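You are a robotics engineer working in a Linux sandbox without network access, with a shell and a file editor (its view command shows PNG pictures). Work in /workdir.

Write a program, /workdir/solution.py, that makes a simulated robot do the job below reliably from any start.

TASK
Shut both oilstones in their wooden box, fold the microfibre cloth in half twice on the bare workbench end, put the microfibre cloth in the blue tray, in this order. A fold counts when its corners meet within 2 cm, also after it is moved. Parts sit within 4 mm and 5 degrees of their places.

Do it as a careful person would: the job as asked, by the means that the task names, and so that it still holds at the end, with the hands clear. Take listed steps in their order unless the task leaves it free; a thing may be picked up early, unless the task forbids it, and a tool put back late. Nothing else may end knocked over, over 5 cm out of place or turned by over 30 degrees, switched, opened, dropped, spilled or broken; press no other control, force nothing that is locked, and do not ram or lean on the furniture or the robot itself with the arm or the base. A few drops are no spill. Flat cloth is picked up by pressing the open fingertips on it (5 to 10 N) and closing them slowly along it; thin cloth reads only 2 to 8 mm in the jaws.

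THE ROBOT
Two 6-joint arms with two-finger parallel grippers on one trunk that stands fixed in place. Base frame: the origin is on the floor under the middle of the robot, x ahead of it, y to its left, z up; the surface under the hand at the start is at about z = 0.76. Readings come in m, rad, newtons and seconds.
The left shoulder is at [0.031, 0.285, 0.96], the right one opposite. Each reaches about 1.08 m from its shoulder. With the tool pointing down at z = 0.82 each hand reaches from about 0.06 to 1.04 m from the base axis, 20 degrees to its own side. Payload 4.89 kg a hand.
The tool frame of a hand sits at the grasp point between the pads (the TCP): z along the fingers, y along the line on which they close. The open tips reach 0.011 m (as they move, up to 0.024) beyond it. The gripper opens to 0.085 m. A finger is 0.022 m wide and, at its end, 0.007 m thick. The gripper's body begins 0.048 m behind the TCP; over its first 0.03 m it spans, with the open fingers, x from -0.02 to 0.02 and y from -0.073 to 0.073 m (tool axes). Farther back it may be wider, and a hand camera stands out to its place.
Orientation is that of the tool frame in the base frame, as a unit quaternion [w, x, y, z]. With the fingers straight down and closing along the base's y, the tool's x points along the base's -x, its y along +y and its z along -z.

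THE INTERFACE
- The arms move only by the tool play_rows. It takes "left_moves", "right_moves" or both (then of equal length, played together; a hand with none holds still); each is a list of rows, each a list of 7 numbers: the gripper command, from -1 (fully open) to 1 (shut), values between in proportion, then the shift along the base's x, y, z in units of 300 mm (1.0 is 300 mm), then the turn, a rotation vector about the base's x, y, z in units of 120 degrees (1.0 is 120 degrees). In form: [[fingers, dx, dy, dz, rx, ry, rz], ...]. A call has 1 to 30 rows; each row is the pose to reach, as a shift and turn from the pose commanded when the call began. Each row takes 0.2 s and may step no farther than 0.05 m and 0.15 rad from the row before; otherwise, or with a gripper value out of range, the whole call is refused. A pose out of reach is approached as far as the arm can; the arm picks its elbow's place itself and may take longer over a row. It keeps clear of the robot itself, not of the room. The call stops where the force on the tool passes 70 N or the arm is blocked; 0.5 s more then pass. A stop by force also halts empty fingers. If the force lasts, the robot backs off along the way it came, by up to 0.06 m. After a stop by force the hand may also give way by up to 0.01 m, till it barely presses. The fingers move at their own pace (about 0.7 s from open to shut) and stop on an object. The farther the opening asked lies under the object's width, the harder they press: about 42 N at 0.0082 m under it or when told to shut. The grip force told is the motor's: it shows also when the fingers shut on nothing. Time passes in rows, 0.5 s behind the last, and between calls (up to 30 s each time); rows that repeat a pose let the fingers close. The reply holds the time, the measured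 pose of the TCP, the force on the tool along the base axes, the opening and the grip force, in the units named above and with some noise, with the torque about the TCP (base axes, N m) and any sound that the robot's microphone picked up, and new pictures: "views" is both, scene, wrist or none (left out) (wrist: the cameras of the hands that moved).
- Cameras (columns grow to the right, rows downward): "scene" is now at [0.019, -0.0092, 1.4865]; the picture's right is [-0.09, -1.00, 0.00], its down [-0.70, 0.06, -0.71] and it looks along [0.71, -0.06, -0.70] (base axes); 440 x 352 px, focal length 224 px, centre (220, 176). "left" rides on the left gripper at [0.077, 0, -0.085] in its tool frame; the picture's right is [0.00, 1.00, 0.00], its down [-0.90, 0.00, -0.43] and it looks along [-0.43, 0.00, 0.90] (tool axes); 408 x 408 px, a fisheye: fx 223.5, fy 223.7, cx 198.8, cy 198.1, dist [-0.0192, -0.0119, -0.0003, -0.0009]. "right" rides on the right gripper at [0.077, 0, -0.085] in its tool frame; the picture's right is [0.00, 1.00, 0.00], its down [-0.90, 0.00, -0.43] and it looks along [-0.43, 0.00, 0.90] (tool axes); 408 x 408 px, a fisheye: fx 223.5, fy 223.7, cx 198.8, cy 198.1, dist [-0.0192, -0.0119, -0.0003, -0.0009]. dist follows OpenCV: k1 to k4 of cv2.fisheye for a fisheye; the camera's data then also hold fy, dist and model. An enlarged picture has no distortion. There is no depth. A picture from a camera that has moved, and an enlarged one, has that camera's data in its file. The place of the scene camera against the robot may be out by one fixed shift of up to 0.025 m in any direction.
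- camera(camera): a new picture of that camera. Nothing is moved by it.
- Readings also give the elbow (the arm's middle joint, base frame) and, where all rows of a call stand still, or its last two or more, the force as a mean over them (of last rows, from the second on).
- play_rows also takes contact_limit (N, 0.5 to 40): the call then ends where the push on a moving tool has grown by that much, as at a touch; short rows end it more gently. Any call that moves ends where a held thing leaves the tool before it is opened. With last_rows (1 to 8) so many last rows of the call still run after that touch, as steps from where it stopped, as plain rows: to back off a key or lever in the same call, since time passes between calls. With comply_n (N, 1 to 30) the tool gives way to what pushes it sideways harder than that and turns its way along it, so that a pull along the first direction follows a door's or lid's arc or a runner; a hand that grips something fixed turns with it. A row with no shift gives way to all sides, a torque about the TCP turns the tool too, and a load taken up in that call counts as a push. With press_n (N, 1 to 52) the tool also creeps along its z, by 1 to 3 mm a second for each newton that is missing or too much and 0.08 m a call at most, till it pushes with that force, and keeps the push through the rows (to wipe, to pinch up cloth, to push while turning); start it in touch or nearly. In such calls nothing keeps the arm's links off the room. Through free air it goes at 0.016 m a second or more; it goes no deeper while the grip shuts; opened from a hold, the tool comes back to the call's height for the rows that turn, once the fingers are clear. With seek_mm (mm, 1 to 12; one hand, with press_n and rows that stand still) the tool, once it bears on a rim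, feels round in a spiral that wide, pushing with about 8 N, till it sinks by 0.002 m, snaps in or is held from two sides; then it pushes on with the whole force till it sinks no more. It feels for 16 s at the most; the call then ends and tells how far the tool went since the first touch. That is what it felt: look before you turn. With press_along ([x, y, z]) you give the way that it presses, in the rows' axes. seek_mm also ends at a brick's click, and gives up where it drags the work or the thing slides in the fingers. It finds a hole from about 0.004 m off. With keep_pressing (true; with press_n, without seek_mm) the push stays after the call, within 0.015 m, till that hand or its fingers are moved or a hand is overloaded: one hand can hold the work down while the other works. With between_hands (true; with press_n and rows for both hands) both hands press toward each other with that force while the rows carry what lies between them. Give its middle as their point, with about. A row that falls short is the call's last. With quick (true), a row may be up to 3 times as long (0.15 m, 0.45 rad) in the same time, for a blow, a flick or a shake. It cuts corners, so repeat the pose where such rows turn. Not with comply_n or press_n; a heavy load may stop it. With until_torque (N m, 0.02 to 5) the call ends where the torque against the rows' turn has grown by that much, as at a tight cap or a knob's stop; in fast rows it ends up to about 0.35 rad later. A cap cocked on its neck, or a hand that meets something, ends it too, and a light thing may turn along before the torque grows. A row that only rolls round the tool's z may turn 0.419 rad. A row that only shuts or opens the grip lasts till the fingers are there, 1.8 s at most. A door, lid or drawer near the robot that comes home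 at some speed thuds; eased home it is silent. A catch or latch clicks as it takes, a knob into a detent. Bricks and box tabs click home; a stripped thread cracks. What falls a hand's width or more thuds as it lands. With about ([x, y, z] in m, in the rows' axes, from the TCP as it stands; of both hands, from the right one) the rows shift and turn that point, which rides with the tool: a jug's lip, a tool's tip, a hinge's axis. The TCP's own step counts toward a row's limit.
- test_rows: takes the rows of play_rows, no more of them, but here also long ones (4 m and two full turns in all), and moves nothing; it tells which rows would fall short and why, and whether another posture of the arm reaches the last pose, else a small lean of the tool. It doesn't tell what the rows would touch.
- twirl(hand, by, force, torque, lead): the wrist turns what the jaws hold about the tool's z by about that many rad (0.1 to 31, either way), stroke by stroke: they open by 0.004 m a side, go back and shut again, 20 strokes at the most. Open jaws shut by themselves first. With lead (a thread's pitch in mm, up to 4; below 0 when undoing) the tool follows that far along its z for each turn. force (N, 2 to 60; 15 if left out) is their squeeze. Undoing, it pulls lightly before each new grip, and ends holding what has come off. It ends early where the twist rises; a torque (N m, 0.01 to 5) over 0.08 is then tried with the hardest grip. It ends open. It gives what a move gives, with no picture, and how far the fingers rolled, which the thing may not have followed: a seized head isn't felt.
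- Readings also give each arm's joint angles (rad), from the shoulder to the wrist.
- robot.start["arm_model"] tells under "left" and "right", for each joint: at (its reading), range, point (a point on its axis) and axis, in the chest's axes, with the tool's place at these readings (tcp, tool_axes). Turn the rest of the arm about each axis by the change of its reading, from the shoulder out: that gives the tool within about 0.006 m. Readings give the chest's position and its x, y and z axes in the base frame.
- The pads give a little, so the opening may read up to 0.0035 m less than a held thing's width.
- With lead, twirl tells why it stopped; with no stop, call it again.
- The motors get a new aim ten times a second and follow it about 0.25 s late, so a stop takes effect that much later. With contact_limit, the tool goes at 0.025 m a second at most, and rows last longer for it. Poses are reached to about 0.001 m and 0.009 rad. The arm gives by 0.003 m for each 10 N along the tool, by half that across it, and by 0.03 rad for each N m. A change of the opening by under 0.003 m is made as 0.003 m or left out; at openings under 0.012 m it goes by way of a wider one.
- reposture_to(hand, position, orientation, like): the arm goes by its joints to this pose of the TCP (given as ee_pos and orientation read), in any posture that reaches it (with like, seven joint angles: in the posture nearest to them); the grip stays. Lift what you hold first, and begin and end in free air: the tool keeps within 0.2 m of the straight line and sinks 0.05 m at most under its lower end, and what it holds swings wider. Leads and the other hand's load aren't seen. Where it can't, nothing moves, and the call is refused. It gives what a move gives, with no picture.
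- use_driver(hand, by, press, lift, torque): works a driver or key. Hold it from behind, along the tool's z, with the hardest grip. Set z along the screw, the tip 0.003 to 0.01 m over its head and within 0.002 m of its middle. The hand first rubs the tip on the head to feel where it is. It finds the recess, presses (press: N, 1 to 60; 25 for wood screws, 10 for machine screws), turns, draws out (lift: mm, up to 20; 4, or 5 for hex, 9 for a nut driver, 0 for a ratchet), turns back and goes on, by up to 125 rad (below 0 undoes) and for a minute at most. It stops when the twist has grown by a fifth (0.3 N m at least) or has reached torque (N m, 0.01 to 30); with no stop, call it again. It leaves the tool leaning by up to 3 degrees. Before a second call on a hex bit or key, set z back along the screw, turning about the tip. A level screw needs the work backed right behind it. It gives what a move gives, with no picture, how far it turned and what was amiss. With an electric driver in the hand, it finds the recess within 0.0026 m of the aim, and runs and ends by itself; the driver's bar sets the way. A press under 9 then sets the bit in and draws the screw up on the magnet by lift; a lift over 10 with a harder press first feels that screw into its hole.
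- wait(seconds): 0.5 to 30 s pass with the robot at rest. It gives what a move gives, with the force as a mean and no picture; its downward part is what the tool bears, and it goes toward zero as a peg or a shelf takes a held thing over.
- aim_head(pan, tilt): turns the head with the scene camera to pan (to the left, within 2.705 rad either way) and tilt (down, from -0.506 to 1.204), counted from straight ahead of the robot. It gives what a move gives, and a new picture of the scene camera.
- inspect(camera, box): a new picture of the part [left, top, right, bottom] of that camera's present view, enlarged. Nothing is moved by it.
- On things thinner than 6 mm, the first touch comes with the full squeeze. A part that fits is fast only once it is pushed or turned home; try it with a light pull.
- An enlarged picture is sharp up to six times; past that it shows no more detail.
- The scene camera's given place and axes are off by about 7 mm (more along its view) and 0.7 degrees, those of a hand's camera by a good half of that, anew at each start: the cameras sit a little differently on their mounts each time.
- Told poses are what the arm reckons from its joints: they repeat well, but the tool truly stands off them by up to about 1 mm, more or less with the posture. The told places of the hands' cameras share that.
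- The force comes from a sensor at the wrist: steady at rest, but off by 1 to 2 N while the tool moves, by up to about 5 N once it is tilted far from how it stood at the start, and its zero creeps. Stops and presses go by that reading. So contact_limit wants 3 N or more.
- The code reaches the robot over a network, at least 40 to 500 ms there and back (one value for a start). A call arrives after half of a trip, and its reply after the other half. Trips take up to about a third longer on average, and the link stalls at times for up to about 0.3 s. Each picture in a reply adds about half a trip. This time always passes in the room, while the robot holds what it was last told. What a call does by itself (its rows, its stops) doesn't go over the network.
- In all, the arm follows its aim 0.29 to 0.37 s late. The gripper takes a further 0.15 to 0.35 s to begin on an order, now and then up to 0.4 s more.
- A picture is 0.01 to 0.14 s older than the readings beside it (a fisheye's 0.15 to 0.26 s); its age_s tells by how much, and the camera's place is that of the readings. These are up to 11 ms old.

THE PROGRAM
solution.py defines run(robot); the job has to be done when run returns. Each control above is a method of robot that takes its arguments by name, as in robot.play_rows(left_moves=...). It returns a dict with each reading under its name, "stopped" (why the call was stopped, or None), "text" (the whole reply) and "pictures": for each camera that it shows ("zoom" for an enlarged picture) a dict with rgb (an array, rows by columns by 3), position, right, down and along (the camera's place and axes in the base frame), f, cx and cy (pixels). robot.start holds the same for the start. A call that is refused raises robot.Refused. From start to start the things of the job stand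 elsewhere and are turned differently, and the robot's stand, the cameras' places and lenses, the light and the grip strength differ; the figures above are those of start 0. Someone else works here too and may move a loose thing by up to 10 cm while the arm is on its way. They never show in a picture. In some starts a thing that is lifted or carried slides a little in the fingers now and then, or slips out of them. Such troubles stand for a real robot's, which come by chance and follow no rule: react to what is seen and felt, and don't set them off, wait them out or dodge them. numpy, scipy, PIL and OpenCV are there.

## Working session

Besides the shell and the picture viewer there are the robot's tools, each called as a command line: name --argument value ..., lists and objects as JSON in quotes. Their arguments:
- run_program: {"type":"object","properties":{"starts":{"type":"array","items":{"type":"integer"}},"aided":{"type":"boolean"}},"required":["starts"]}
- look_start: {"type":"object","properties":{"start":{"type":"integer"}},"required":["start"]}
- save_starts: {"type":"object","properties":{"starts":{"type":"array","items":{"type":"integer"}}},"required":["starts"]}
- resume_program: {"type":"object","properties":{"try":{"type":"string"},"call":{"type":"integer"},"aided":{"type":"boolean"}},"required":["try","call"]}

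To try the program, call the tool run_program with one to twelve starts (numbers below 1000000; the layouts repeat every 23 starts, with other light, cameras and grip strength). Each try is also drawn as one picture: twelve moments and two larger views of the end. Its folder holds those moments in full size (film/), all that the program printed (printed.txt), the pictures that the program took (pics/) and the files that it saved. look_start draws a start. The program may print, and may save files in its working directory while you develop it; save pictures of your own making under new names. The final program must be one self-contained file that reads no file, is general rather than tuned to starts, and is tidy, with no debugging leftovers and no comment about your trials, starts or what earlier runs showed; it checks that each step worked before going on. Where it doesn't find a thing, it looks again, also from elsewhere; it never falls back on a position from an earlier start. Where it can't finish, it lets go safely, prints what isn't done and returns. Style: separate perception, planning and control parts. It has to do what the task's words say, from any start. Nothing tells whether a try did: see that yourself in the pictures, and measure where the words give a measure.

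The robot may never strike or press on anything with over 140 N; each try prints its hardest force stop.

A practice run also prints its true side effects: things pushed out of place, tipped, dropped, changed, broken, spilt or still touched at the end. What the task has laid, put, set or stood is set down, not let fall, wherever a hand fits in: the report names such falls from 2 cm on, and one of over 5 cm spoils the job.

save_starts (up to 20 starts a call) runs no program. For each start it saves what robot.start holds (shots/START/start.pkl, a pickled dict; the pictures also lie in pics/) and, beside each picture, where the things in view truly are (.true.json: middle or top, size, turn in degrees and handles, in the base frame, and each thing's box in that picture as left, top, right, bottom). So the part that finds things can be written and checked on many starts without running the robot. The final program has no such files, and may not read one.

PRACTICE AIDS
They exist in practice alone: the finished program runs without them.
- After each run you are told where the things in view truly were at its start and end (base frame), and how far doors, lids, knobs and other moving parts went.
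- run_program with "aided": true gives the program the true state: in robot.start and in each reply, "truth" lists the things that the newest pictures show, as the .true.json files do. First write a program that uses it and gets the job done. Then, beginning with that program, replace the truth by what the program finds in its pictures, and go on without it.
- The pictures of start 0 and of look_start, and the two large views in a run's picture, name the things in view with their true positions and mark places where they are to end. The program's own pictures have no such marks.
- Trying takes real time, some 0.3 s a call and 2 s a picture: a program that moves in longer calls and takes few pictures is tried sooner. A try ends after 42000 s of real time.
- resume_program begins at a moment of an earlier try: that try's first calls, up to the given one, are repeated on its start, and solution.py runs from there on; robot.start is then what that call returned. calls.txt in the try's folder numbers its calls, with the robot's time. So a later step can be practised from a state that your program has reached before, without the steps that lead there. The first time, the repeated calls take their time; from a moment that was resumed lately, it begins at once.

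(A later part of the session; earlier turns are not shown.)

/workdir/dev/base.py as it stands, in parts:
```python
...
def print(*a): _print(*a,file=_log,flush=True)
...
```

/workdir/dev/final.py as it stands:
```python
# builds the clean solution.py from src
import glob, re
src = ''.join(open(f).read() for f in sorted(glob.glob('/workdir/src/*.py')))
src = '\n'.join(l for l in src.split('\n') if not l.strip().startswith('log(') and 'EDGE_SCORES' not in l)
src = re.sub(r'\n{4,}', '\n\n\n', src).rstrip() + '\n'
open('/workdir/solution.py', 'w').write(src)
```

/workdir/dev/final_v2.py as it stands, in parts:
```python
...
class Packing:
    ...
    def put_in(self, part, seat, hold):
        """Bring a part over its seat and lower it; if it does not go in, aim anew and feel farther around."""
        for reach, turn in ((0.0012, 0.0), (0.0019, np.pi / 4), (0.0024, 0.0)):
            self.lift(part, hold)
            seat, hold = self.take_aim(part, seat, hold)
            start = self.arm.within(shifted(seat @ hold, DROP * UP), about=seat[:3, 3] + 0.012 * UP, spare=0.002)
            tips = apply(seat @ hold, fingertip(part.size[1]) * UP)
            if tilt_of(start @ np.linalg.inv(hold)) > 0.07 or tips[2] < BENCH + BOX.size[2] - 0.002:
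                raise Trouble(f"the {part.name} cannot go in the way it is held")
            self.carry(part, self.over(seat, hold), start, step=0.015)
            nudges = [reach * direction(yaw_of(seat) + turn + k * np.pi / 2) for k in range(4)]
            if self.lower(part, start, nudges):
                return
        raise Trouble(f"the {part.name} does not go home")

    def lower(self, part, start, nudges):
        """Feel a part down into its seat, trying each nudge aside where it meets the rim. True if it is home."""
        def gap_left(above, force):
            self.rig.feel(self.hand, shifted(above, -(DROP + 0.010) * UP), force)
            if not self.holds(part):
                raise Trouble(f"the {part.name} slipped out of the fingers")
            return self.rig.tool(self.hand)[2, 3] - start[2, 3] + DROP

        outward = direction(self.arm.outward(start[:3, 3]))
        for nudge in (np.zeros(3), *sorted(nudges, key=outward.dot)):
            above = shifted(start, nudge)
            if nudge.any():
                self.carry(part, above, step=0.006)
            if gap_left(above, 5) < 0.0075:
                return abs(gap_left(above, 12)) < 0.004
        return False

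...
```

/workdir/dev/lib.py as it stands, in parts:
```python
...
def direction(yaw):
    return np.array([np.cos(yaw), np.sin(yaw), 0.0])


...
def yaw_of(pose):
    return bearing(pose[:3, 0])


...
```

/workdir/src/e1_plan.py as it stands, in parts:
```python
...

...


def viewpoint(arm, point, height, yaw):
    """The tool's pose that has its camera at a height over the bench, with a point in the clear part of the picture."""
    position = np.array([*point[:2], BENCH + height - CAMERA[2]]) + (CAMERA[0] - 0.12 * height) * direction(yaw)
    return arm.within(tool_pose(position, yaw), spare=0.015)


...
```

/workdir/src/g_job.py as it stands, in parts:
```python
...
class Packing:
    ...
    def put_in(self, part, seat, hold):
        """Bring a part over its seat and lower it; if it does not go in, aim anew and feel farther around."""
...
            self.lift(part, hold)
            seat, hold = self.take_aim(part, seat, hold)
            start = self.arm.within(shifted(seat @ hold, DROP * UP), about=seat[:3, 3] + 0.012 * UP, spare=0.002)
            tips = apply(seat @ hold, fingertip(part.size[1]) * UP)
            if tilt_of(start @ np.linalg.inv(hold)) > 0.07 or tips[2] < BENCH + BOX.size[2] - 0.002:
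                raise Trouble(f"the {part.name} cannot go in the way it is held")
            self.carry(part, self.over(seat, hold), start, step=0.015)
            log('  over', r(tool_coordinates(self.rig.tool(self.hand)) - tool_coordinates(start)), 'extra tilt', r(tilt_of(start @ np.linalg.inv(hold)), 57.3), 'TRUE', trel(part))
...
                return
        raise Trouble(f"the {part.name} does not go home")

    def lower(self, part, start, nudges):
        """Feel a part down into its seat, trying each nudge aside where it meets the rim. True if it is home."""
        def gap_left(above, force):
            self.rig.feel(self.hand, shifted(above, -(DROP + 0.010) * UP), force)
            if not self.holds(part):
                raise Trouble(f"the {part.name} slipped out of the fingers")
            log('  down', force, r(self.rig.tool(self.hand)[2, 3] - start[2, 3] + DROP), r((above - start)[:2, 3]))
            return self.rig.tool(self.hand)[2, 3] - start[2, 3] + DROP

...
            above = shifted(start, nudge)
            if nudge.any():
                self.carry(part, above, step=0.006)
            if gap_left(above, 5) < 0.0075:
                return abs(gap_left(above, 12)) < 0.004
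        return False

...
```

```bash
cd /workdir && python - <<'EOF'
def edit(f,*pairs):
    t=open(f).read()
    for a,b in pairs:
        assert t.count(a)==1,a
        t=t.replace(a,b)
    open(f,'w').write(t)
edit('src/g_job.py',
('        for reach, turn in ((0.0012, 0.0), (0.0019, np.pi / 4), (0.0024, 0.0)):\n','        for rings in (1, 2, 3):\n'),
('''            nudges = [reach * direction(yaw_of(seat) + turn + k * np.pi / 2) for k in range(4)]
            if self.lower(part, start, nudges):
''','''            if self.lower(part, start, plan_nudges(self.arm, seat, rings)):
'''),
('''        outward = direction(self.arm.outward(start[:3, 3]))
        for nudge in (np.zeros(3), *sorted(nudges, key=outward.dot)):
''','''        for nudge in nudges:
'''))
edit('src/e1_plan.py',
('def viewpoint(arm, point, height, yaw):','''def plan_nudges(arm, seat, rings):
    """Shifts to try where a part meets the rim of its seat: none, then ring by ring, those toward the robot first."""
    outward = direction(arm.outward(seat[:3, 3]))
    yield np.zeros(3)
    for reach, turn in ((0.0012, 0.0), (0.0016, np.pi / 4), (0.0023, 0.0))[:rings]:
        yield from sorted((reach * direction(yaw_of(seat) + turn + k * np.pi / 2) for k in range(4)), key=outward.dot)


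def viewpoint(arm, point, height, yaw):'''))
EOF
python dev/final.py && python dev/lint.py && python dev/mkres2.py dev/none.py 038_start4616:073 038_start4621:067 035_start1021:075 035_start1013:051; python -c "import solution"; rm -f log.txt
```

```text
unused ['_', '__init__', 'run']
[]
038_start4616 call 56 [-1.5, 0.6, -3.0, 3.9, -1.8, -5.6]
038_start4621 call 53 [-1.1, 3.9, -6.3, 7.5, 2.6, 1.9]
035_start1021 call 59 [-4.5, -2.7, -1.8, 8.4, 0.2, -2.8]
035_start1013 call 41 [1.4, -1.8, 6.7, -10.8, 1.8, -4.8]
```

resume_program --try "038_start4616" --call 56 --aided true

```text
start 4616: the program ran to its end; ended at 163 s after 23 calls; force stops 0; side effects: hone short is still touched; picture: runs/042_start4616/film.png
truly, at the start (base frame, m): wooden box middle [0.935, -0.193, 0.769], turned -68.0 degrees; long oilstone middle [0.944, -0.47, 0.776], turned 93.0 degrees; short oilstone middle [0.94, -0.368, 0.776], turned 93.0 degrees; wooden lid middle [0.843, -0.428, 0.775], turned 89.0 degrees; microfibre cloth middle [0.796, 0.084, 0.763], its own corners [[0.617, 0.239, 0.763], [0.642, -0.084, 0.764], [0.965, -0.064, 0.763], [0.939, 0.257, 0.765]], 100% lying open; bare workbench end top [0.81, -0.14, 0.76], turned -90.0 degrees; hone tray top [0.893, -0.422, 0.764], turned 91.0 degrees
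truly, at the end (base frame, m): wooden box middle [0.938, -0.197, 0.769], turned -68.0 degrees; long oilstone middle [0.927, -0.17, 0.78], turned -69.0 degrees; short oilstone middle [0.954, -0.239, 0.78], turned -68.0 degrees; wooden lid middle [0.843, -0.428, 0.775], turned 89.0 degrees; microfibre cloth middle [0.796, 0.084, 0.763], its own corners [[0.617, 0.239, 0.763], [0.642, -0.084, 0.764], [0.965, -0.064, 0.763], [0.939, 0.257, 0.765]], 100% lying open; bare workbench end top [0.81, -0.14, 0.76], turned -90.0 degrees; hone tray top [0.893, -0.422, 0.764], turned 91.0 degrees; blue tray middle [0.893, -0.422, 0.77], turned 91.0 degrees; timber offcut middle [1.287, 0.053, 0.795], turned -60.0 degrees; grey plastic tote middle [1.4, -0.23, 0.86], turned -86.0 degrees
```

resume_program --try "035_start1013" --call 41 --aided true

```text
start 1013: the program ran to its end; ended at 99 s after 23 calls; force stops 0; side effects: hone short is still touched; picture: runs/043_start1013/film.png
truly, at the start (base frame, m): wooden box middle [0.862, -0.157, 0.769], turned -32.0 degrees; long oilstone middle [0.715, -0.328, 0.776], turned -176.0 degrees; short oilstone middle [0.612, -0.335, 0.776], turned -176.0 degrees; wooden lid middle [0.674, -0.43, 0.775], turned -180.0 degrees; microfibre cloth middle [0.752, 0.061, 0.763], its own corners [[0.606, 0.246, 0.763], [0.571, -0.076, 0.764], [0.887, -0.117, 0.766], [0.926, 0.204, 0.765]], 100% lying open; bare workbench end top [0.71, -0.14, 0.76], turned -90.0 degrees; hone tray top [0.667, -0.38, 0.764], turned -178.0 degrees; blue tray middle [0.667, -0.38, 0.77], turned -178.0 degrees; charger clip jaw middle [0.81, 0.32, 0.772], turned to -0.0 degrees (shut 0.0, open 22.0); charger clip middle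 [0.811, 0.317, 0.766], turned -80.0 degrees
truly, at the end (base frame, m): wooden box middle [0.863, -0.157, 0.769], turned -32.0 degrees; long oilstone middle [0.838, -0.141, 0.78], turned 148.0 degrees; short oilstone middle [0.901, -0.181, 0.78], turned 148.0 degrees; wooden lid middle [0.674, -0.43, 0.775], turned -180.0 degrees; microfibre cloth middle [0.752, 0.061, 0.763], its own corners [[0.606, 0.246, 0.763], [0.571, -0.076, 0.764], [0.887, -0.117, 0.766], [0.926, 0.204, 0.765]], 100% lying open; bare workbench end top [0.71, -0.14, 0.76], turned -90.0 degrees; hone tray top [0.667, -0.38, 0.764], turned -178.0 degrees; blue tray middle [0.667, -0.38, 0.77], turned -178.0 degrees; timber offcut middle [1.187, 0.053, 0.795], turned -60.0 degrees; charger lead middle [0.782, 0.433, 0.786]; grey plastic tote middle [1.3, -0.23, 0.86], turned -86.0 degrees; old water pump middle [0.715, 0.611, 0.84], turned -90.0 degrees
truly, parts that move: charger clip jaw turns from 0 (shut) to 22 (open) degrees: -0 at the start, -0 to -0 on the way, -0 at the end
```

```bash
cd /workdir && python dev/final.py; for d in runs/042_* runs/043_*; do echo == $d; grep -v "^\[" $d/log.txt | grep -v ^truth | cut -c1-200; done
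```

```text
== runs/042_start4616
   held 0.66 [-1.1, 0.4, 1.2] [-0.0, -0.6, -0.0] ERR ([-0.6, 0.6, 0.9], 0.1, 0)
spot wooden box 0.69 0.1 [937.3, -194.1, 760.0] -68.8 0.0 moved 0.4 ERR ([0.3, -0.1, 0.0], -0.8, 0) 
  over [-0.6, -0.3, -0.2, -0.6, 6.9, -0.2] extra tilt 0.0 TRUE ([1.2, -0.3, 18.0], 0.0, 1)
  down 5 10.0 [0.0, 0.0]
  down 5 9.2 [-1.1, -0.4]
  down 5 9.1 [-0.4, 1.1]
  down 5 9.4 [0.4, -1.1]
  down 5 9.9 [1.1, 0.4]
   held 0.65 [0.1, 0.3, 0.0] [-0.0, -0.2, 0.0] ERR ([0.0, 0.8, 0.5], -0.9, 0)
spot wooden box 0.67 0.1 [938.3, -196.3, 760.0] -68.7 0.0 moved 2.4 ERR ([1.3, -0.3, 0.0], -0.7, 0) 
  over [0.3, 0.1, -0.1, -2.1, 2.5, 0.2] extra tilt 0.0 TRUE ([1.6, 0.6, 18.0], 0.0, 0)
  down 5 9.7 [0.0, 0.0]
  down 5 1.2 [-1.1, -0.4]
  down 12 1.0 [-1.1, -0.4]
end ([-0.1, -0.9, 0.0], 0.0, 0)
== runs/043_start1013
   held 0.71 [-1.3, 0.7, 0.4] [-0.0, -0.4, 0.0] ERR ([0.2, 1.4, 1.0], 0.0, 0)
spot wooden box 0.66 0.1 [863.1, -155.7, 760.0] -31.9 0.0 moved 1.7 ERR ([1.1, 1.3, 0.0], 0.1, 0) 
  over [0.3, 0.0, 0.2, -0.9, 2.4, -5.2] extra tilt 0.0 TRUE ([1.6, 0.8, 19.0], 0.0, 0)
  down 5 10.8 [0.0, 0.0]
  down 5 10.7 [-0.6, -1.0]
  down 5 9.0 [-1.0, 0.6]
  down 5 10.9 [1.0, -0.6]
  down 5 10.0 [0.6, 1.0]
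   held 0.73 [0.4, 0.5, -0.2] [-0.0, -0.6, 0.0] ERR ([0.6, 1.1, 0.9], 0.2, 0)
spot wooden box 0.65 0.1 [863.6, -155.5, 760.0] -31.9 0.0 moved 0.5 ERR ([1.6, 1.5, 0.0], 0.1, 0) 
  over [0.2, 0.5, 0.4, -1.6, -0.8, -5.5] extra tilt 0.0 TRUE ([1.6, 0.8, 19.0], 0.0, 0)
  down 5 9.6 [0.0, 0.0]
  down 5 0.7 [-0.6, -1.0]
  down 12 0.6 [-0.6, -1.0]
end ([-0.1, -0.2, 0.0], 0.0, 0)
```

```bash
cd /workdir && python dev/final.py && python -c "import solution" && python dev/lint.py && cp solution.py dev/final_v3.py && md5sum solution.py; python -c "print([s%23 for s in range(23013,23025)])"
```

```text
unused ['_', '__init__', 'run']
[]
164136ae271c2dc3902b6cc5a5d19cb9  solution.py
[13, 14, 15, 16, 17, 18, 19, 20, 21, 22, 0, 1]
```

run_program --starts '[23013,23014,23015,23016,23017,23018,23019,23020,23021,23022,23023,23024]'

```text
start 23013: the program ran to its end; ended at 315 s after 132 calls; force stops 0; side effects: none; picture: runs/044_start23013/film.png
truly, at the start (base frame, m): wooden box middle [0.906, -0.226, 0.769], turned 65.0 degrees; long oilstone middle [0.59, -0.268, 0.776], turned -84.0 degrees; short oilstone middle [0.6, -0.37, 0.776], turned -84.0 degrees; wooden lid middle [0.694, -0.305, 0.775], turned -88.0 degrees; microfibre cloth middle [0.76, 0.131, 0.763], its own corners [[0.569, 0.271, 0.763], [0.62, -0.048, 0.764], [0.94, -0.003, 0.763], [0.889, 0.315, 0.765]], 100% lying open; bare workbench end top [0.71, -0.04, 0.76], turned -90.0 degrees; hone tray top [0.644, -0.314, 0.764], turned -86.0 degrees; blue tray middle [0.644, -0.314, 0.77], turned -86.0 degrees
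truly, at the end (base frame, m): wooden box middle [0.906, -0.227, 0.769], turned 64.0 degrees; wooden lid middle [0.906, -0.227, 0.789], turned -115.0 degrees; microfibre cloth middle [0.64, -0.317, 0.777], its own corners [[0.715, -0.232, 0.774], [0.714, -0.231, 0.78], [0.715, -0.239, 0.788], [0.711, -0.237, 0.768]], 27% lying open; bare workbench end top [0.71, -0.04, 0.76], turned -90.0 degrees; hone tray top [0.644, -0.314, 0.764], turned -86.0 degrees; blue tray middle [0.644, -0.314, 0.77], turned -86.0 degrees; charger clip jaw middle [0.81, 0.42, 0.772], turned to -0.0 degrees (shut 0.0, open 22.0); charger clip middle [0.811, 0.417, 0.766], turned -80.0 degrees; charger lead middle [0.782, 0.533, 0.786]
truly, parts that move: charger clip jaw turns from 0 (shut) to 22 (open) degrees: -0 at the start, -0 to -0 on the way, -0 at the end
All done.

start 23014: the program ran to its end; ended at 310 s after 134 calls; force stops 0; side effects: none; picture: runs/044_start23014/film.png
truly, at the start (base frame, m): wooden box middle [0.924, -0.155, 0.769], turned 7.0 degrees; long oilstone middle [0.963, -0.408, 0.776], turned 95.0 degrees; short oilstone middle [0.955, -0.305, 0.776], turned 95.0 degrees; wooden lid middle [0.86, -0.368, 0.775], turned 91.0 degrees; microfibre cloth middle [0.771, 0.129, 0.763], its own corners [[0.597, 0.29, 0.763], [0.612, -0.034, 0.764], [0.935, -0.025, 0.763], [0.92, 0.298, 0.765]], 100% lying open; bare workbench end top [0.76, -0.09, 0.76], turned -90.0 degrees; hone tray top [0.91, -0.361, 0.764], turned 93.0 degrees
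truly, at the end (base frame, m): wooden box middle [0.924, -0.155, 0.769], turned 7.0 degrees; wooden lid middle [0.926, -0.155, 0.789], turned 8.0 degrees; microfibre cloth middle [0.914, -0.36, 0.777], its own corners [[0.849, -0.265, 0.774], [0.844, -0.27, 0.782], [0.854, -0.274, 0.788], [0.85, -0.278, 0.768]], 26% lying open; bare workbench end top [0.76, -0.09, 0.76], turned -90.0 degrees; hone tray top [0.91, -0.361, 0.764], turned 93.0 degrees
truly, parts that move: charger clip jaw turns from 0 (shut) to 22 (open) degrees: -0 at the start, -0 to -0 on the way, -0 at the end
All done.

start 23015: the program ran to its end; ended at 284 s after 134 calls; force stops 0; side effects: none; picture: runs/044_start23015/film.png
truly, at the start (base frame, m): wooden box middle [0.864, -0.155, 0.769], turned 71.0 degrees; long oilstone middle [0.602, -0.363, 0.776], turned -1.0 degrees; short oilstone middle [0.705, -0.366, 0.776], turned 0.0 degrees; wooden lid middle [0.652, -0.265, 0.775], turned -4.0 degrees; microfibre cloth middle [0.687, 0.174, 0.763], its own corners [[0.52, 0.342, 0.763], [0.521, 0.018, 0.764], [0.844, 0.013, 0.763], [0.843, 0.336, 0.765]], 100% lying open; bare workbench end top [0.71, -0.04, 0.76], turned -90.0 degrees; hone tray top [0.654, -0.316, 0.764], turned -2.0 degrees; blue tray middle [0.654, -0.316, 0.77], turned -2.0 degrees; charger clip jaw middle [0.81, 0.419, 0.772], turned to -0.0 degrees (shut 0.0, open 22.0); charger clip middle [0.811, 0.417, 0.766], turned -80.0 degrees
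truly, at the end (base frame, m): wooden box middle [0.864, -0.155, 0.769], turned 71.0 degrees; wooden lid middle [0.865, -0.155, 0.789], turned 70.0 degrees; microfibre cloth middle [0.65, -0.316, 0.777], its own corners [[0.735, -0.24, 0.776], [0.731, -0.237, 0.781], [0.733, -0.249, 0.787], [0.733, -0.244, 0.768]], 27% lying open; bare workbench end top [0.71, -0.04, 0.76], turned -90.0 degrees; hone tray top [0.654, -0.315, 0.764], turned -2.0 degrees; blue tray middle [0.654, -0.315, 0.77], turned -2.0 degrees; charger clip jaw middle [0.81, 0.419, 0.772], turned to -0.0 degrees (shut 0.0, open 22.0); charger clip middle [0.811, 0.417, 0.766], turned -80.0 degrees; charger lead middle [0.782, 0.533, 0.786]
truly, parts that move: charger clip jaw turns from 0 (shut) to 22 (open) degrees: -0 at the start, -0 to -0 on the way, -0 at the end
All done.

start 23016: the program ran to its end; ended at 266 s after 132 calls; force stops 0; side effects: none; picture: runs/044_start23016/film.png
truly, at the start (base frame, m): wooden box middle [0.935, -0.193, 0.769], turned -68.0 degrees; long oilstone middle [0.944, -0.47, 0.776], turned 93.0 degrees; short oilstone middle [0.94, -0.368, 0.776], turned 93.0 degrees; wooden lid middle [0.843, -0.428, 0.775], turned 89.0 degrees; microfibre cloth middle [0.796, 0.084, 0.763], its own corners [[0.617, 0.239, 0.763], [0.642, -0.084, 0.764], [0.965, -0.064, 0.763], [0.939, 0.257, 0.765]], 100% lying open; bare workbench end top [0.81, -0.14, 0.76], turned -90.0 degrees; hone tray top [0.893, -0.422, 0.764], turned 91.0 degrees
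truly, at the end (base frame, m): wooden box middle [0.935, -0.194, 0.769], turned -68.0 degrees; wooden lid middle [0.935, -0.195, 0.789], turned 111.0 degrees; microfibre cloth middle [0.895, -0.429, 0.777], its own corners [[0.833, -0.336, 0.773], [0.83, -0.335, 0.779], [0.838, -0.336, 0.789], [0.836, -0.341, 0.767]], 26% lying open; bare workbench end top [0.81, -0.14, 0.76], turned -90.0 degrees; hone tray top [0.893, -0.422, 0.764], turned 91.0 degrees
truly, parts that move: charger clip jaw turns from 0 (shut) to 22 (open) degrees: -0 at the start, -0 to -0 on the way, -0 at the end
All done.

start 23017: the program ran to its end; ended at 397 s after 202 calls; force stops 0; side effects: none; picture: runs/044_start23017/film.png
truly, at the start (base frame, m): wooden box middle [0.897, -0.083, 0.769], turned 92.0 degrees; long oilstone middle [0.651, -0.268, 0.776], turned -85.0 degrees; short oilstone middle [0.658, -0.371, 0.776], turned -85.0 degrees; wooden lid middle [0.753, -0.308, 0.775], turned -89.0 degrees; microfibre cloth middle [0.705, 0.196, 0.763], its own corners [[0.533, 0.359, 0.763], [0.544, 0.036, 0.764], [0.867, 0.04, 0.763], [0.856, 0.362, 0.765]], 100% lying open; bare workbench end top [0.71, -0.04, 0.76], turned -90.0 degrees; hone tray top [0.703, -0.316, 0.764], turned -87.0 degrees; blue tray middle [0.703, -0.316, 0.77], turned -87.0 degrees
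truly, at the end (base frame, m): wooden box middle [0.898, -0.084, 0.769], turned 92.0 degrees; wooden lid middle [0.898, -0.084, 0.789], turned -88.0 degrees; microfibre cloth middle [0.694, -0.321, 0.777], its own corners [[0.766, -0.239, 0.773], [0.767, -0.232, 0.778], [0.766, -0.235, 0.787], [0.764, -0.242, 0.767]], 27% lying open; bare workbench end top [0.71, -0.04, 0.76], turned -90.0 degrees; hone tray top [0.703, -0.316, 0.764], turned -87.0 degrees; blue tray middle [0.703, -0.316, 0.77], turned -87.0 degrees; charger clip jaw middle [0.81, 0.419, 0.772], turned to -0.0 degrees (shut 0.0, open 22.0); charger clip middle [0.811, 0.417, 0.766], turned -80.0 degrees; charger lead middle [0.782, 0.533, 0.786]
truly, parts that move: charger clip jaw turns from 0 (shut) to 22 (open) degrees: -0 at the start, -0 to -0 on the way, -0 at the end
All done.

start 23018: the program ran to its end; ended at 295 s after 146 calls; force stops 0; side effects: none; picture: runs/044_start23018/film.png
truly, at the start (base frame, m): wooden box middle [0.917, -0.09, 0.769], turned -66.0 degrees; long oilstone middle [0.594, -0.372, 0.776], turned 6.0 degrees; short oilstone middle [0.696, -0.362, 0.776], turned 6.0 degrees; wooden lid middle [0.631, -0.269, 0.775], turned 2.0 degrees; microfibre cloth middle [0.76, 0.159, 0.763], its own corners [[0.551, 0.269, 0.763], [0.649, -0.039, 0.764], [0.958, 0.053, 0.763], [0.86, 0.361, 0.765]], 100% lying open; bare workbench end top [0.71, -0.04, 0.76], turned -90.0 degrees; hone tray top [0.64, -0.319, 0.764], turned 4.0 degrees; blue tray middle [0.64, -0.319, 0.77], turned 4.0 degrees; charger clip jaw middle [0.81, 0.42, 0.772], turned to -0.0 degrees (shut 0.0, open 22.0); charger clip middle [0.811, 0.417, 0.766],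 turned -80.0 degrees; charger lead middle [0.782, 0.533, 0.786]; old battery charger middle [0.898, 0.525, 0.827], turned -80.0 degrees
truly, at the end (base frame, m): wooden box middle [0.918, -0.091, 0.769], turned -66.0 degrees; wooden lid middle [0.918, -0.093, 0.789], turned -66.0 degrees; microfibre cloth middle [0.633, -0.319, 0.777], its own corners [[0.703, -0.232, 0.773], [0.702, -0.226, 0.78], [0.708, -0.238, 0.788], [0.7, -0.236, 0.767]], 27% lying open; bare workbench end top [0.71, -0.04, 0.76], turned -90.0 degrees; hone tray top [0.64, -0.319, 0.764], turned 4.0 degrees; blue tray middle [0.64, -0.319, 0.77], turned 4.0 degrees; charger clip jaw middle [0.81, 0.42, 0.772], turned to -0.0 degrees (shut 0.0, open 22.0); charger clip middle [0.811, 0.417, 0.766], turned -80.0 degrees; charger lead middle [0.782, 0.533, 0.786]
truly, parts that move: charger clip jaw turns from 0 (shut) to 22 (open) degrees: -0 at the start, -0 to -0 on the way, -0 at the end
All done.

start 23019: the program ran to its end; ended at 296 s after 139 calls; force stops 0; side effects: none; picture: runs/044_start23019/film.png
truly, at the start (base frame, m): wooden box middle [0.934, -0.26, 0.769], turned 37.0 degrees; long oilstone middle [0.644, -0.32, 0.776], turned -87.0 degrees; short oilstone middle [0.647, -0.423, 0.776], turned -87.0 degrees; wooden lid middle [0.745, -0.364, 0.775], turned -91.0 degrees; microfibre cloth middle [0.782, 0.094, 0.763], its own corners [[0.627, 0.272, 0.763], [0.607, -0.051, 0.764], [0.929, -0.076, 0.763], [0.949, 0.246, 0.765]], 100% lying open; bare workbench end top [0.76, -0.09, 0.76], turned -90.0 degrees; hone tray top [0.695, -0.37, 0.764], turned -89.0 degrees; blue tray middle [0.695, -0.37, 0.77], turned -89.0 degrees
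truly, at the end (base frame, m): wooden box middle [0.934, -0.26, 0.769], turned 37.0 degrees; wooden lid middle [0.934, -0.26, 0.789], turned -143.0 degrees; microfibre cloth middle [0.692, -0.375, 0.777], its own corners [[0.779, -0.304, 0.776], [0.773, -0.299, 0.782], [0.774, -0.308, 0.789], [0.772, -0.296, 0.769]], 25% lying open; bare workbench end top [0.76, -0.09, 0.76], turned -90.0 degrees; hone tray top [0.695, -0.37, 0.764], turned -89.0 degrees; blue tray middle [0.695, -0.37, 0.77], turned -89.0 degrees
truly, parts that move: charger clip jaw turns from 0 (shut) to 22 (open) degrees: -0 at the start, -0 to -0 on the way, -0 at the end
All done.

start 23020: the program ran to its end; ended at 283 s after 138 calls; force stops 0; side effects: none; picture: runs/044_start23020/film.png
truly, at the start (base frame, m): wooden box middle [0.912, -0.187, 0.769], turned 165.0 degrees; long oilstone middle [0.6, -0.365, 0.776], turned -83.0 degrees; short oilstone middle [0.611, -0.468, 0.776], turned -83.0 degrees; wooden lid middle [0.703, -0.401, 0.775], turned -87.0 degrees; microfibre cloth middle [0.698, 0.068, 0.763], its own corners [[0.509, 0.211, 0.763], [0.555, -0.109, 0.764], [0.876, -0.069, 0.763], [0.83, 0.25, 0.765]], 100% lying open; bare workbench end top [0.71, -0.14, 0.76], turned -90.0 degrees; hone tray top [0.654, -0.411, 0.764], turned -85.0 degrees; blue tray middle [0.654, -0.411, 0.77], turned -85.0 degrees
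truly, at the end (base frame, m): wooden box middle [0.913, -0.187, 0.769], turned 165.0 degrees; wooden lid middle [0.915, -0.187, 0.789], turned -16.0 degrees; microfibre cloth middle [0.649, -0.41, 0.777], its own corners [[0.722, -0.33, 0.775], [0.723, -0.327, 0.782], [0.728, -0.336, 0.788], [0.719, -0.323, 0.769]], 25% lying open; bare workbench end top [0.71, -0.14, 0.76], turned -90.0 degrees; hone tray top [0.654, -0.411, 0.764], turned -85.0 degrees; blue tray middle [0.654, -0.411, 0.77], turned -85.0 degrees; charger lead middle [0.782, 0.433, 0.786]; charger clip jaw middle [0.81, 0.319, 0.772], turned to -0.0 degrees (shut 0.0, open 22.0); old water pump middle [0.715, 0.611, 0.84], turned -90.0 degrees; charger clip middle [0.811, 0.317, 0.766], turned -80.0 degrees
truly, parts that move: charger clip jaw turns from 0 (shut) to 22 (open) degrees: -0 at the start, -0 to -0 on the way, -0 at the end
All done.

start 23021: the program ran to its end; ended at 289 s after 132 calls; force stops 0; side effects: none; picture: runs/044_start23021/film.png
truly, at the start (base frame, m): wooden box middle [0.884, -0.08, 0.769], turned -21.0 degrees; long oilstone middle [0.69, -0.259, 0.776], turned -83.0 degrees; short oilstone middle [0.701, -0.361, 0.776], turned -83.0 degrees; wooden lid middle [0.794, -0.295, 0.775], turned -87.0 degrees; microfibre cloth middle [0.755, 0.179, 0.763], its own corners [[0.591, 0.35, 0.763], [0.586, 0.026, 0.764], [0.909, 0.015, 0.763], [0.914, 0.338, 0.765]], 100% lying open; bare workbench end top [0.76, -0.04, 0.76], turned -90.0 degrees; hone tray top [0.745, -0.304, 0.764], turned -85.0 degrees; blue tray middle [0.745, -0.304, 0.77], turned -85.0 degrees
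truly, at the end (base frame, m): wooden box middle [0.884, -0.08, 0.769], turned -21.0 degrees; wooden lid middle [0.884, -0.079, 0.789], turned 159.0 degrees; microfibre cloth middle [0.739, -0.31, 0.777], its own corners [[0.8, -0.216, 0.774], [0.798, -0.212, 0.78], [0.802, -0.219, 0.788], [0.801, -0.223, 0.768]], 26% lying open; bare workbench end top [0.76, -0.04, 0.76], turned -90.0 degrees; hone tray top [0.745, -0.304, 0.764], turned -85.0 degrees; blue tray middle [0.745, -0.304, 0.77], turned -85.0 degrees
truly, parts that move: charger clip jaw turns from 0 (shut) to 22 (open) degrees: -0 at the start, -0 to -0 on the way, -0 at the end
All done.

start 23022: the program ran to its end; ended at 304 s after 144 calls; force stops 0; side effects: none; picture: runs/044_start23022/film.png
truly, at the start (base frame, m): wooden box middle [0.911, -0.116, 0.769], turned 135.0 degrees; long oilstone middle [0.644, -0.367, 0.776], turned 0.0 degrees; short oilstone middle [0.747, -0.369, 0.776], turned 0.0 degrees; wooden lid middle [0.693, -0.269, 0.775], turned -4.0 degrees; microfibre cloth middle [0.733, 0.195, 0.763], its own corners [[0.553, 0.349, 0.763], [0.58, 0.027, 0.764], [0.902, 0.047, 0.763], [0.875, 0.369, 0.765]], 100% lying open; bare workbench end top [0.71, -0.04, 0.76], turned -90.0 degrees; hone tray top [0.696, -0.319, 0.764], turned -2.0 degrees; blue tray middle [0.696, -0.319, 0.77], turned -2.0 degrees
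truly, at the end (base frame, m): wooden box middle [0.912, -0.117, 0.769], turned 135.0 degrees; wooden lid middle [0.913, -0.117, 0.789], turned -45.0 degrees; microfibre cloth middle [0.687, -0.318, 0.777], its own corners [[0.767, -0.242, 0.772], [0.763, -0.233, 0.781], [0.767, -0.242, 0.788], [0.767, -0.245, 0.767]], 27% lying open; bare workbench end top [0.71, -0.04, 0.76], turned -90.0 degrees; hone tray top [0.696, -0.319, 0.764], turned -2.0 degrees; blue tray middle [0.696, -0.319, 0.77], turned -2.0 degrees; charger clip jaw middle [0.81, 0.42, 0.772], turned to -0.0 degrees (shut 0.0, open 22.0); charger clip middle [0.811, 0.417, 0.766], turned -80.0 degrees; charger lead middle [0.782, 0.533, 0.786]
truly, parts that move: charger clip jaw turns from 0 (shut) to 22 (open) degrees: -0 at the start, -0 to -0 on the way, -0 at the end
All done.

start 23023: the program ran to its end; ended at 269 s after 130 calls; force stops 0; side effects: none; picture: runs/044_start23023/film.png
truly, at the start (base frame, m): wooden box middle [0.885, -0.12, 0.769], turned 80.0 degrees; long oilstone middle [0.643, -0.265, 0.776], turned -89.0 degrees; short oilstone middle [0.644, -0.368, 0.776], turned -89.0 degrees; wooden lid middle [0.743, -0.311, 0.775], turned -93.0 degrees; microfibre cloth middle [0.773, 0.162, 0.763], its own corners [[0.605, 0.329, 0.763], [0.608, 0.005, 0.764], [0.931, 0.003, 0.763], [0.927, 0.325, 0.765]], 100% lying open; bare workbench end top [0.71, -0.04, 0.76], turned -90.0 degrees; hone tray top [0.693, -0.316, 0.764], turned -91.0 degrees; blue tray middle [0.693, -0.316, 0.77], turned -91.0 degrees
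truly, at the end (base frame, m): wooden box middle [0.886, -0.12, 0.769], turned 80.0 degrees; wooden lid middle [0.887, -0.12, 0.789], turned -100.0 degrees; microfibre cloth middle [0.689, -0.317, 0.777], its own corners [[0.774, -0.238, 0.778], [0.768, -0.238, 0.781], [0.767, -0.245, 0.788], [0.773, -0.244, 0.768]], 26% lying open; bare workbench end top [0.71, -0.04, 0.76], turned -90.0 degrees; hone tray top [0.693, -0.316, 0.764], turned -91.0 degrees; blue tray middle [0.693, -0.316, 0.77], turned -91.0 degrees; charger clip jaw middle [0.81, 0.42, 0.772], turned to -0.0 degrees (shut 0.0, open 22.0); charger clip middle [0.811, 0.417, 0.766], turned -80.0 degrees; charger lead middle [0.782, 0.533, 0.786]
truly, parts that move: charger clip jaw turns from 0 (shut) to 22 (open) degrees: -0 at the start, -0 to -0 on the way, -0 at the end
All done.

start 23024: the program ran to its end; ended at 271 s after 147 calls; force stops 0; side effects: none; picture: runs/044_start23024/film.png
truly, at the start (base frame, m): wooden box middle [0.862, -0.157, 0.769], turned -32.0 degrees; long oilstone middle [0.715, -0.328, 0.776], turned -176.0 degrees; short oilstone middle [0.612, -0.335, 0.776], turned -176.0 degrees; wooden lid middle [0.674, -0.43, 0.775], turned -180.0 degrees; microfibre cloth middle [0.752, 0.061, 0.763], its own corners [[0.606, 0.246, 0.763], [0.571, -0.076, 0.764], [0.887, -0.117, 0.766], [0.926, 0.204, 0.765]], 100% lying open; bare workbench end top [0.71, -0.14, 0.76], turned -90.0 degrees; hone tray top [0.667, -0.38, 0.764], turned -178.0 degrees; blue tray middle [0.667, -0.38, 0.77], turned -178.0 degrees
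truly, at the end (base frame, m): wooden box middle [0.862, -0.157, 0.769], turned -32.0 degrees; wooden lid middle [0.862, -0.158, 0.789], turned 148.0 degrees; microfibre cloth middle [0.663, -0.383, 0.777], its own corners [[0.741, -0.304, 0.774], [0.737, -0.298, 0.779], [0.739, -0.305, 0.787], [0.741, -0.308, 0.768]], 26% lying open; bare workbench end top [0.71, -0.14, 0.76], turned -90.0 degrees; hone tray top [0.667, -0.38, 0.764], turned -178.0 degrees; blue tray middle [0.667, -0.38, 0.77], turned -178.0 degrees; charger lead middle [0.782, 0.433, 0.786]; charger clip jaw middle [0.81, 0.32, 0.772], turned to -0.0 degrees (shut 0.0, open 22.0); old water pump middle [0.715, 0.611, 0.84], turned -90.0 degrees; charger clip middle [0.811, 0.317, 0.766], turned -80.0 degrees
truly, parts that move: charger clip jaw turns from 0 (shut) to 22 (open) degrees: -0 at the start, -0 to -0 on the way, -0 at the end
All done.
```

```bash
cd /workdir && md5sum solution.py dev/final_v3.py && ls runs | tail -15 && wc -l solution.py && ls dev
```

```text
164136ae271c2dc3902b6cc5a5d19cb9  solution.py
164136ae271c2dc3902b6cc5a5d19cb9  dev/final_v3.py
041_start1021
042_start4616
043_start1013
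044_start23013
044_start23014
044_start23015
044_start23016
044_start23017
044_start23018
044_start23019
044_start23020
044_start23021
044_start23022
044_start23023
044_start23024
1346 solution.py
base.py
bias.py
box.py
c1.py
cam.py
cases.py
data.py
devlog.py
e1.py
e2.py
e3.py
e4.py
e5.py
e6.py
e7.py
e8.py
final.py
final_v1.py
final_v2.py
final_v3.py
folds.py
full.py
last.sh
lay.py
lib.py
lint.py
mkres.py
mkres2.py
mont.py
mounts.pkl
mv.py
none.py
pat.py
rep.sh
res1.py
sh.py
sheet.py
short.sh
sum.sh
t2.py
t3.py
t4.py
t5.py
t_bias.py
t_cal.py
t_cl0.py
t_cl1.py
t_cl2.py
t_cl3.py
t_cl4.py
t_es.py
t_es2.py
t_es3.py
t_es4.py
t_es5.py
t_f1.py
t_f2.py
t_find.py
t_fit.py
t_hand.py
t_held.py
t_off.py
t_ov.py
t_ov2.py
t_pol.py
t_scene.py
t_show.py
t_touch.py
t_tow.py
t_tow2.py
t_tray.py
table.py
unaided.py
v0.py
v1.py
v2.py
v3.py
v4.py
v5.py
v6.py
v7.py
```

```bash
cd /workdir && for s in 23017 23018 23019 23020 23022 23024; do echo "== $s"; cat runs/044_start$s/printed.txt | tail -20; done; sed -n 1,210p runs/044_start23017/calls.txt | cut -c1-150
```

```text
== 23017
All done.
== 23018
All done.
== 23019
All done.
== 23020
All done.
== 23022
All done.
== 23024
All done.
1 0.1 s camera
2 2.7 s play_rows
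3 5.0 s play_rows
4 5.1 s camera
5 8.4 s play_rows
6 8.5 s camera
7 11.8 s play_rows
8 11.9 s camera
9 15.2 s play_rows
10 15.3 s camera
11 21.3 s play_rows
12 21.4 s camera
13 26.0 s play_rows
14 26.1 s camera
15 30.8 s play_rows
16 30.9 s camera
17 35.2 s play_rows
18 35.3 s camera
19 37.3 s play_rows
20 39.4 s play_rows
21 42.0 s play_rows
22 43.7 s play_rows
23 46.8 s play_rows
24 46.9 s camera
25 50.4 s play_rows
26 52.2 s play_rows
27 54.1 s play_rows
28 55.8 s play_rows
29 57.1 s play_rows
30 59.4 s play_rows
31 59.5 s camera
32 64.3 s play_rows
33 64.4 s camera
34 68.5 s play_rows
35 68.5 s camera
36 69.9 s play_rows
37 72.0 s play_rows
38 74.4 s play_rows
39 76.1 s play_rows
40 81.8 s play_rows
41 81.9 s camera
42 84.8 s play_rows
43 87.1 s play_rows
44 88.5 s play_rows
45 90.2 s play_rows
46 91.6 s play_rows
47 93.9 s play_rows
48 93.9 s camera
49 98.8 s play_rows
50 98.8 s camera
51 103.1 s play_rows
52 103.2 s camera
53 105.2 s play_rows
54 107.3 s play_rows
55 109.2 s play_rows
56 110.9 s play_rows
57 114.0 s play_rows
58 114.1 s camera
59 116.9 s play_rows
60 119.0 s play_rows
61 120.5 s play_rows
62 122.2 s play_rows
63 123.7 s play_rows
64 126.1 s play_rows
65 126.1 s camera
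66 131.3 s play_rows
67 134.7 s play_rows
68 134.7 s camera
69 138.1 s play_rows
70 138.1 s camera
71 141.5 s play_rows
72 141.6 s camera
73 144.9 s play_rows
74 144.9 s camera
75 150.8 s play_rows
76 150.9 s camera
77 155.1 s play_rows
78 155.2 s camera
79 155.3 s camera
80 157.3 s play_rows
81 159.1 s play_rows
82 160.9 s play_rows
83 161.0 s camera
84 162.4 s play_rows
85 163.7 s play_rows
86 168.2 s play_rows
87 171.9 s play_rows
88 171.9 s camera
89 176.2 s play_rows
90 176.3 s camera
91 176.4 s camera
92 178.5 s play_rows
93 180.3 s play_rows
94 182.1 s play_rows
95 182.2 s camera
96 183.6 s play_rows
97 184.9 s play_rows
98 189.4 s play_rows
99 193.1 s play_rows
100 193.2 s camera
101 197.5 s play_rows
102 197.5 s camera
103 197.7 s camera
104 199.7 s play_rows
105 201.5 s play_rows
106 203.3 s play_rows
107 203.4 s camera
108 204.7 s play_rows
109 206.1 s play_rows
110 210.6 s play_rows
111 214.2 s play_rows
112 214.3 s camera
113 218.7 s play_rows
114 219.0 s camera
115 219.1 s camera
116 221.1 s play_rows
117 222.9 s play_rows
118 224.7 s play_rows
119 224.7 s camera
120 226.1 s play_rows
121 227.4 s play_rows
122 231.9 s play_rows
123 235.7 s play_rows
124 235.7 s camera
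125 240.1 s play_rows
126 240.1 s camera
127 240.3 s camera
128 242.3 s play_rows
129 244.0 s play_rows
130 245.9 s play_rows
131 246.0 s camera
132 247.3 s play_rows
133 248.7 s play_rows
134 253.2 s play_rows
135 256.9 s play_rows
136 256.9 s camera
137 261.2 s play_rows
138 261.3 s camera
139 261.4 s camera
140 263.5 s play_rows
141 265.2 s play_rows
142 267.0 s play_rows
143 267.1 s camera
144 268.4 s play_rows
145 269.8 s play_rows
146 274.4 s play_rows
147 278.1 s play_rows
148 278.2 s camera
149 282.7 s play_rows
150 282.8 s camera
151 282.9 s camera
152 284.9 s play_rows
153 286.7 s play_rows
154 288.5 s play_rows
155 288.6 s camera
156 288.7 s camera
157 293.6 s play_rows
158 296.1 s play_rows
159 299.7 s play_rows
160 299.7 s camera
161 299.8 s camera
162 302.3 s play_rows
163 304.2 s play_rows
164 307.1 s play_rows
165 311.4 s play_rows
166 315.7 s play_rows
167 315.8 s camera
168 319.0 s play_rows
169 319.0 s camera
170 321.1 s play_rows
171 323.2 s play_rows
172 323.3 s camera
173 332.5 s play_rows
174 336.0 s play_rows
175 336.1 s camera
176 338.5 s play_rows
177 340.4 s play_rows
178 343.3 s play_rows
179 344.8 s play_rows
180 347.7 s play_rows
181 347.8 s camera
182 351.0 s play_rows
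183 355.1 s play_rows
184 355.2 s camera
185 359.5 s play_rows
186 359.6 s camera
187 364.0 s play_rows
188 364.1 s camera
189 367.0 s play_rows
190 368.7 s play_rows
191 371.3 s play_rows
192 371.4 s camera
193 375.9 s play_rows
194 382.7 s play_rows
195 386.6 s play_rows
196 388.5 s play_rows
197 390.0 s play_rows
198 392.5 s play_rows
199 392.6 s camera
200 394.2 s play_rows
201 394.2 s camera
202 397.2 s play_rows
```

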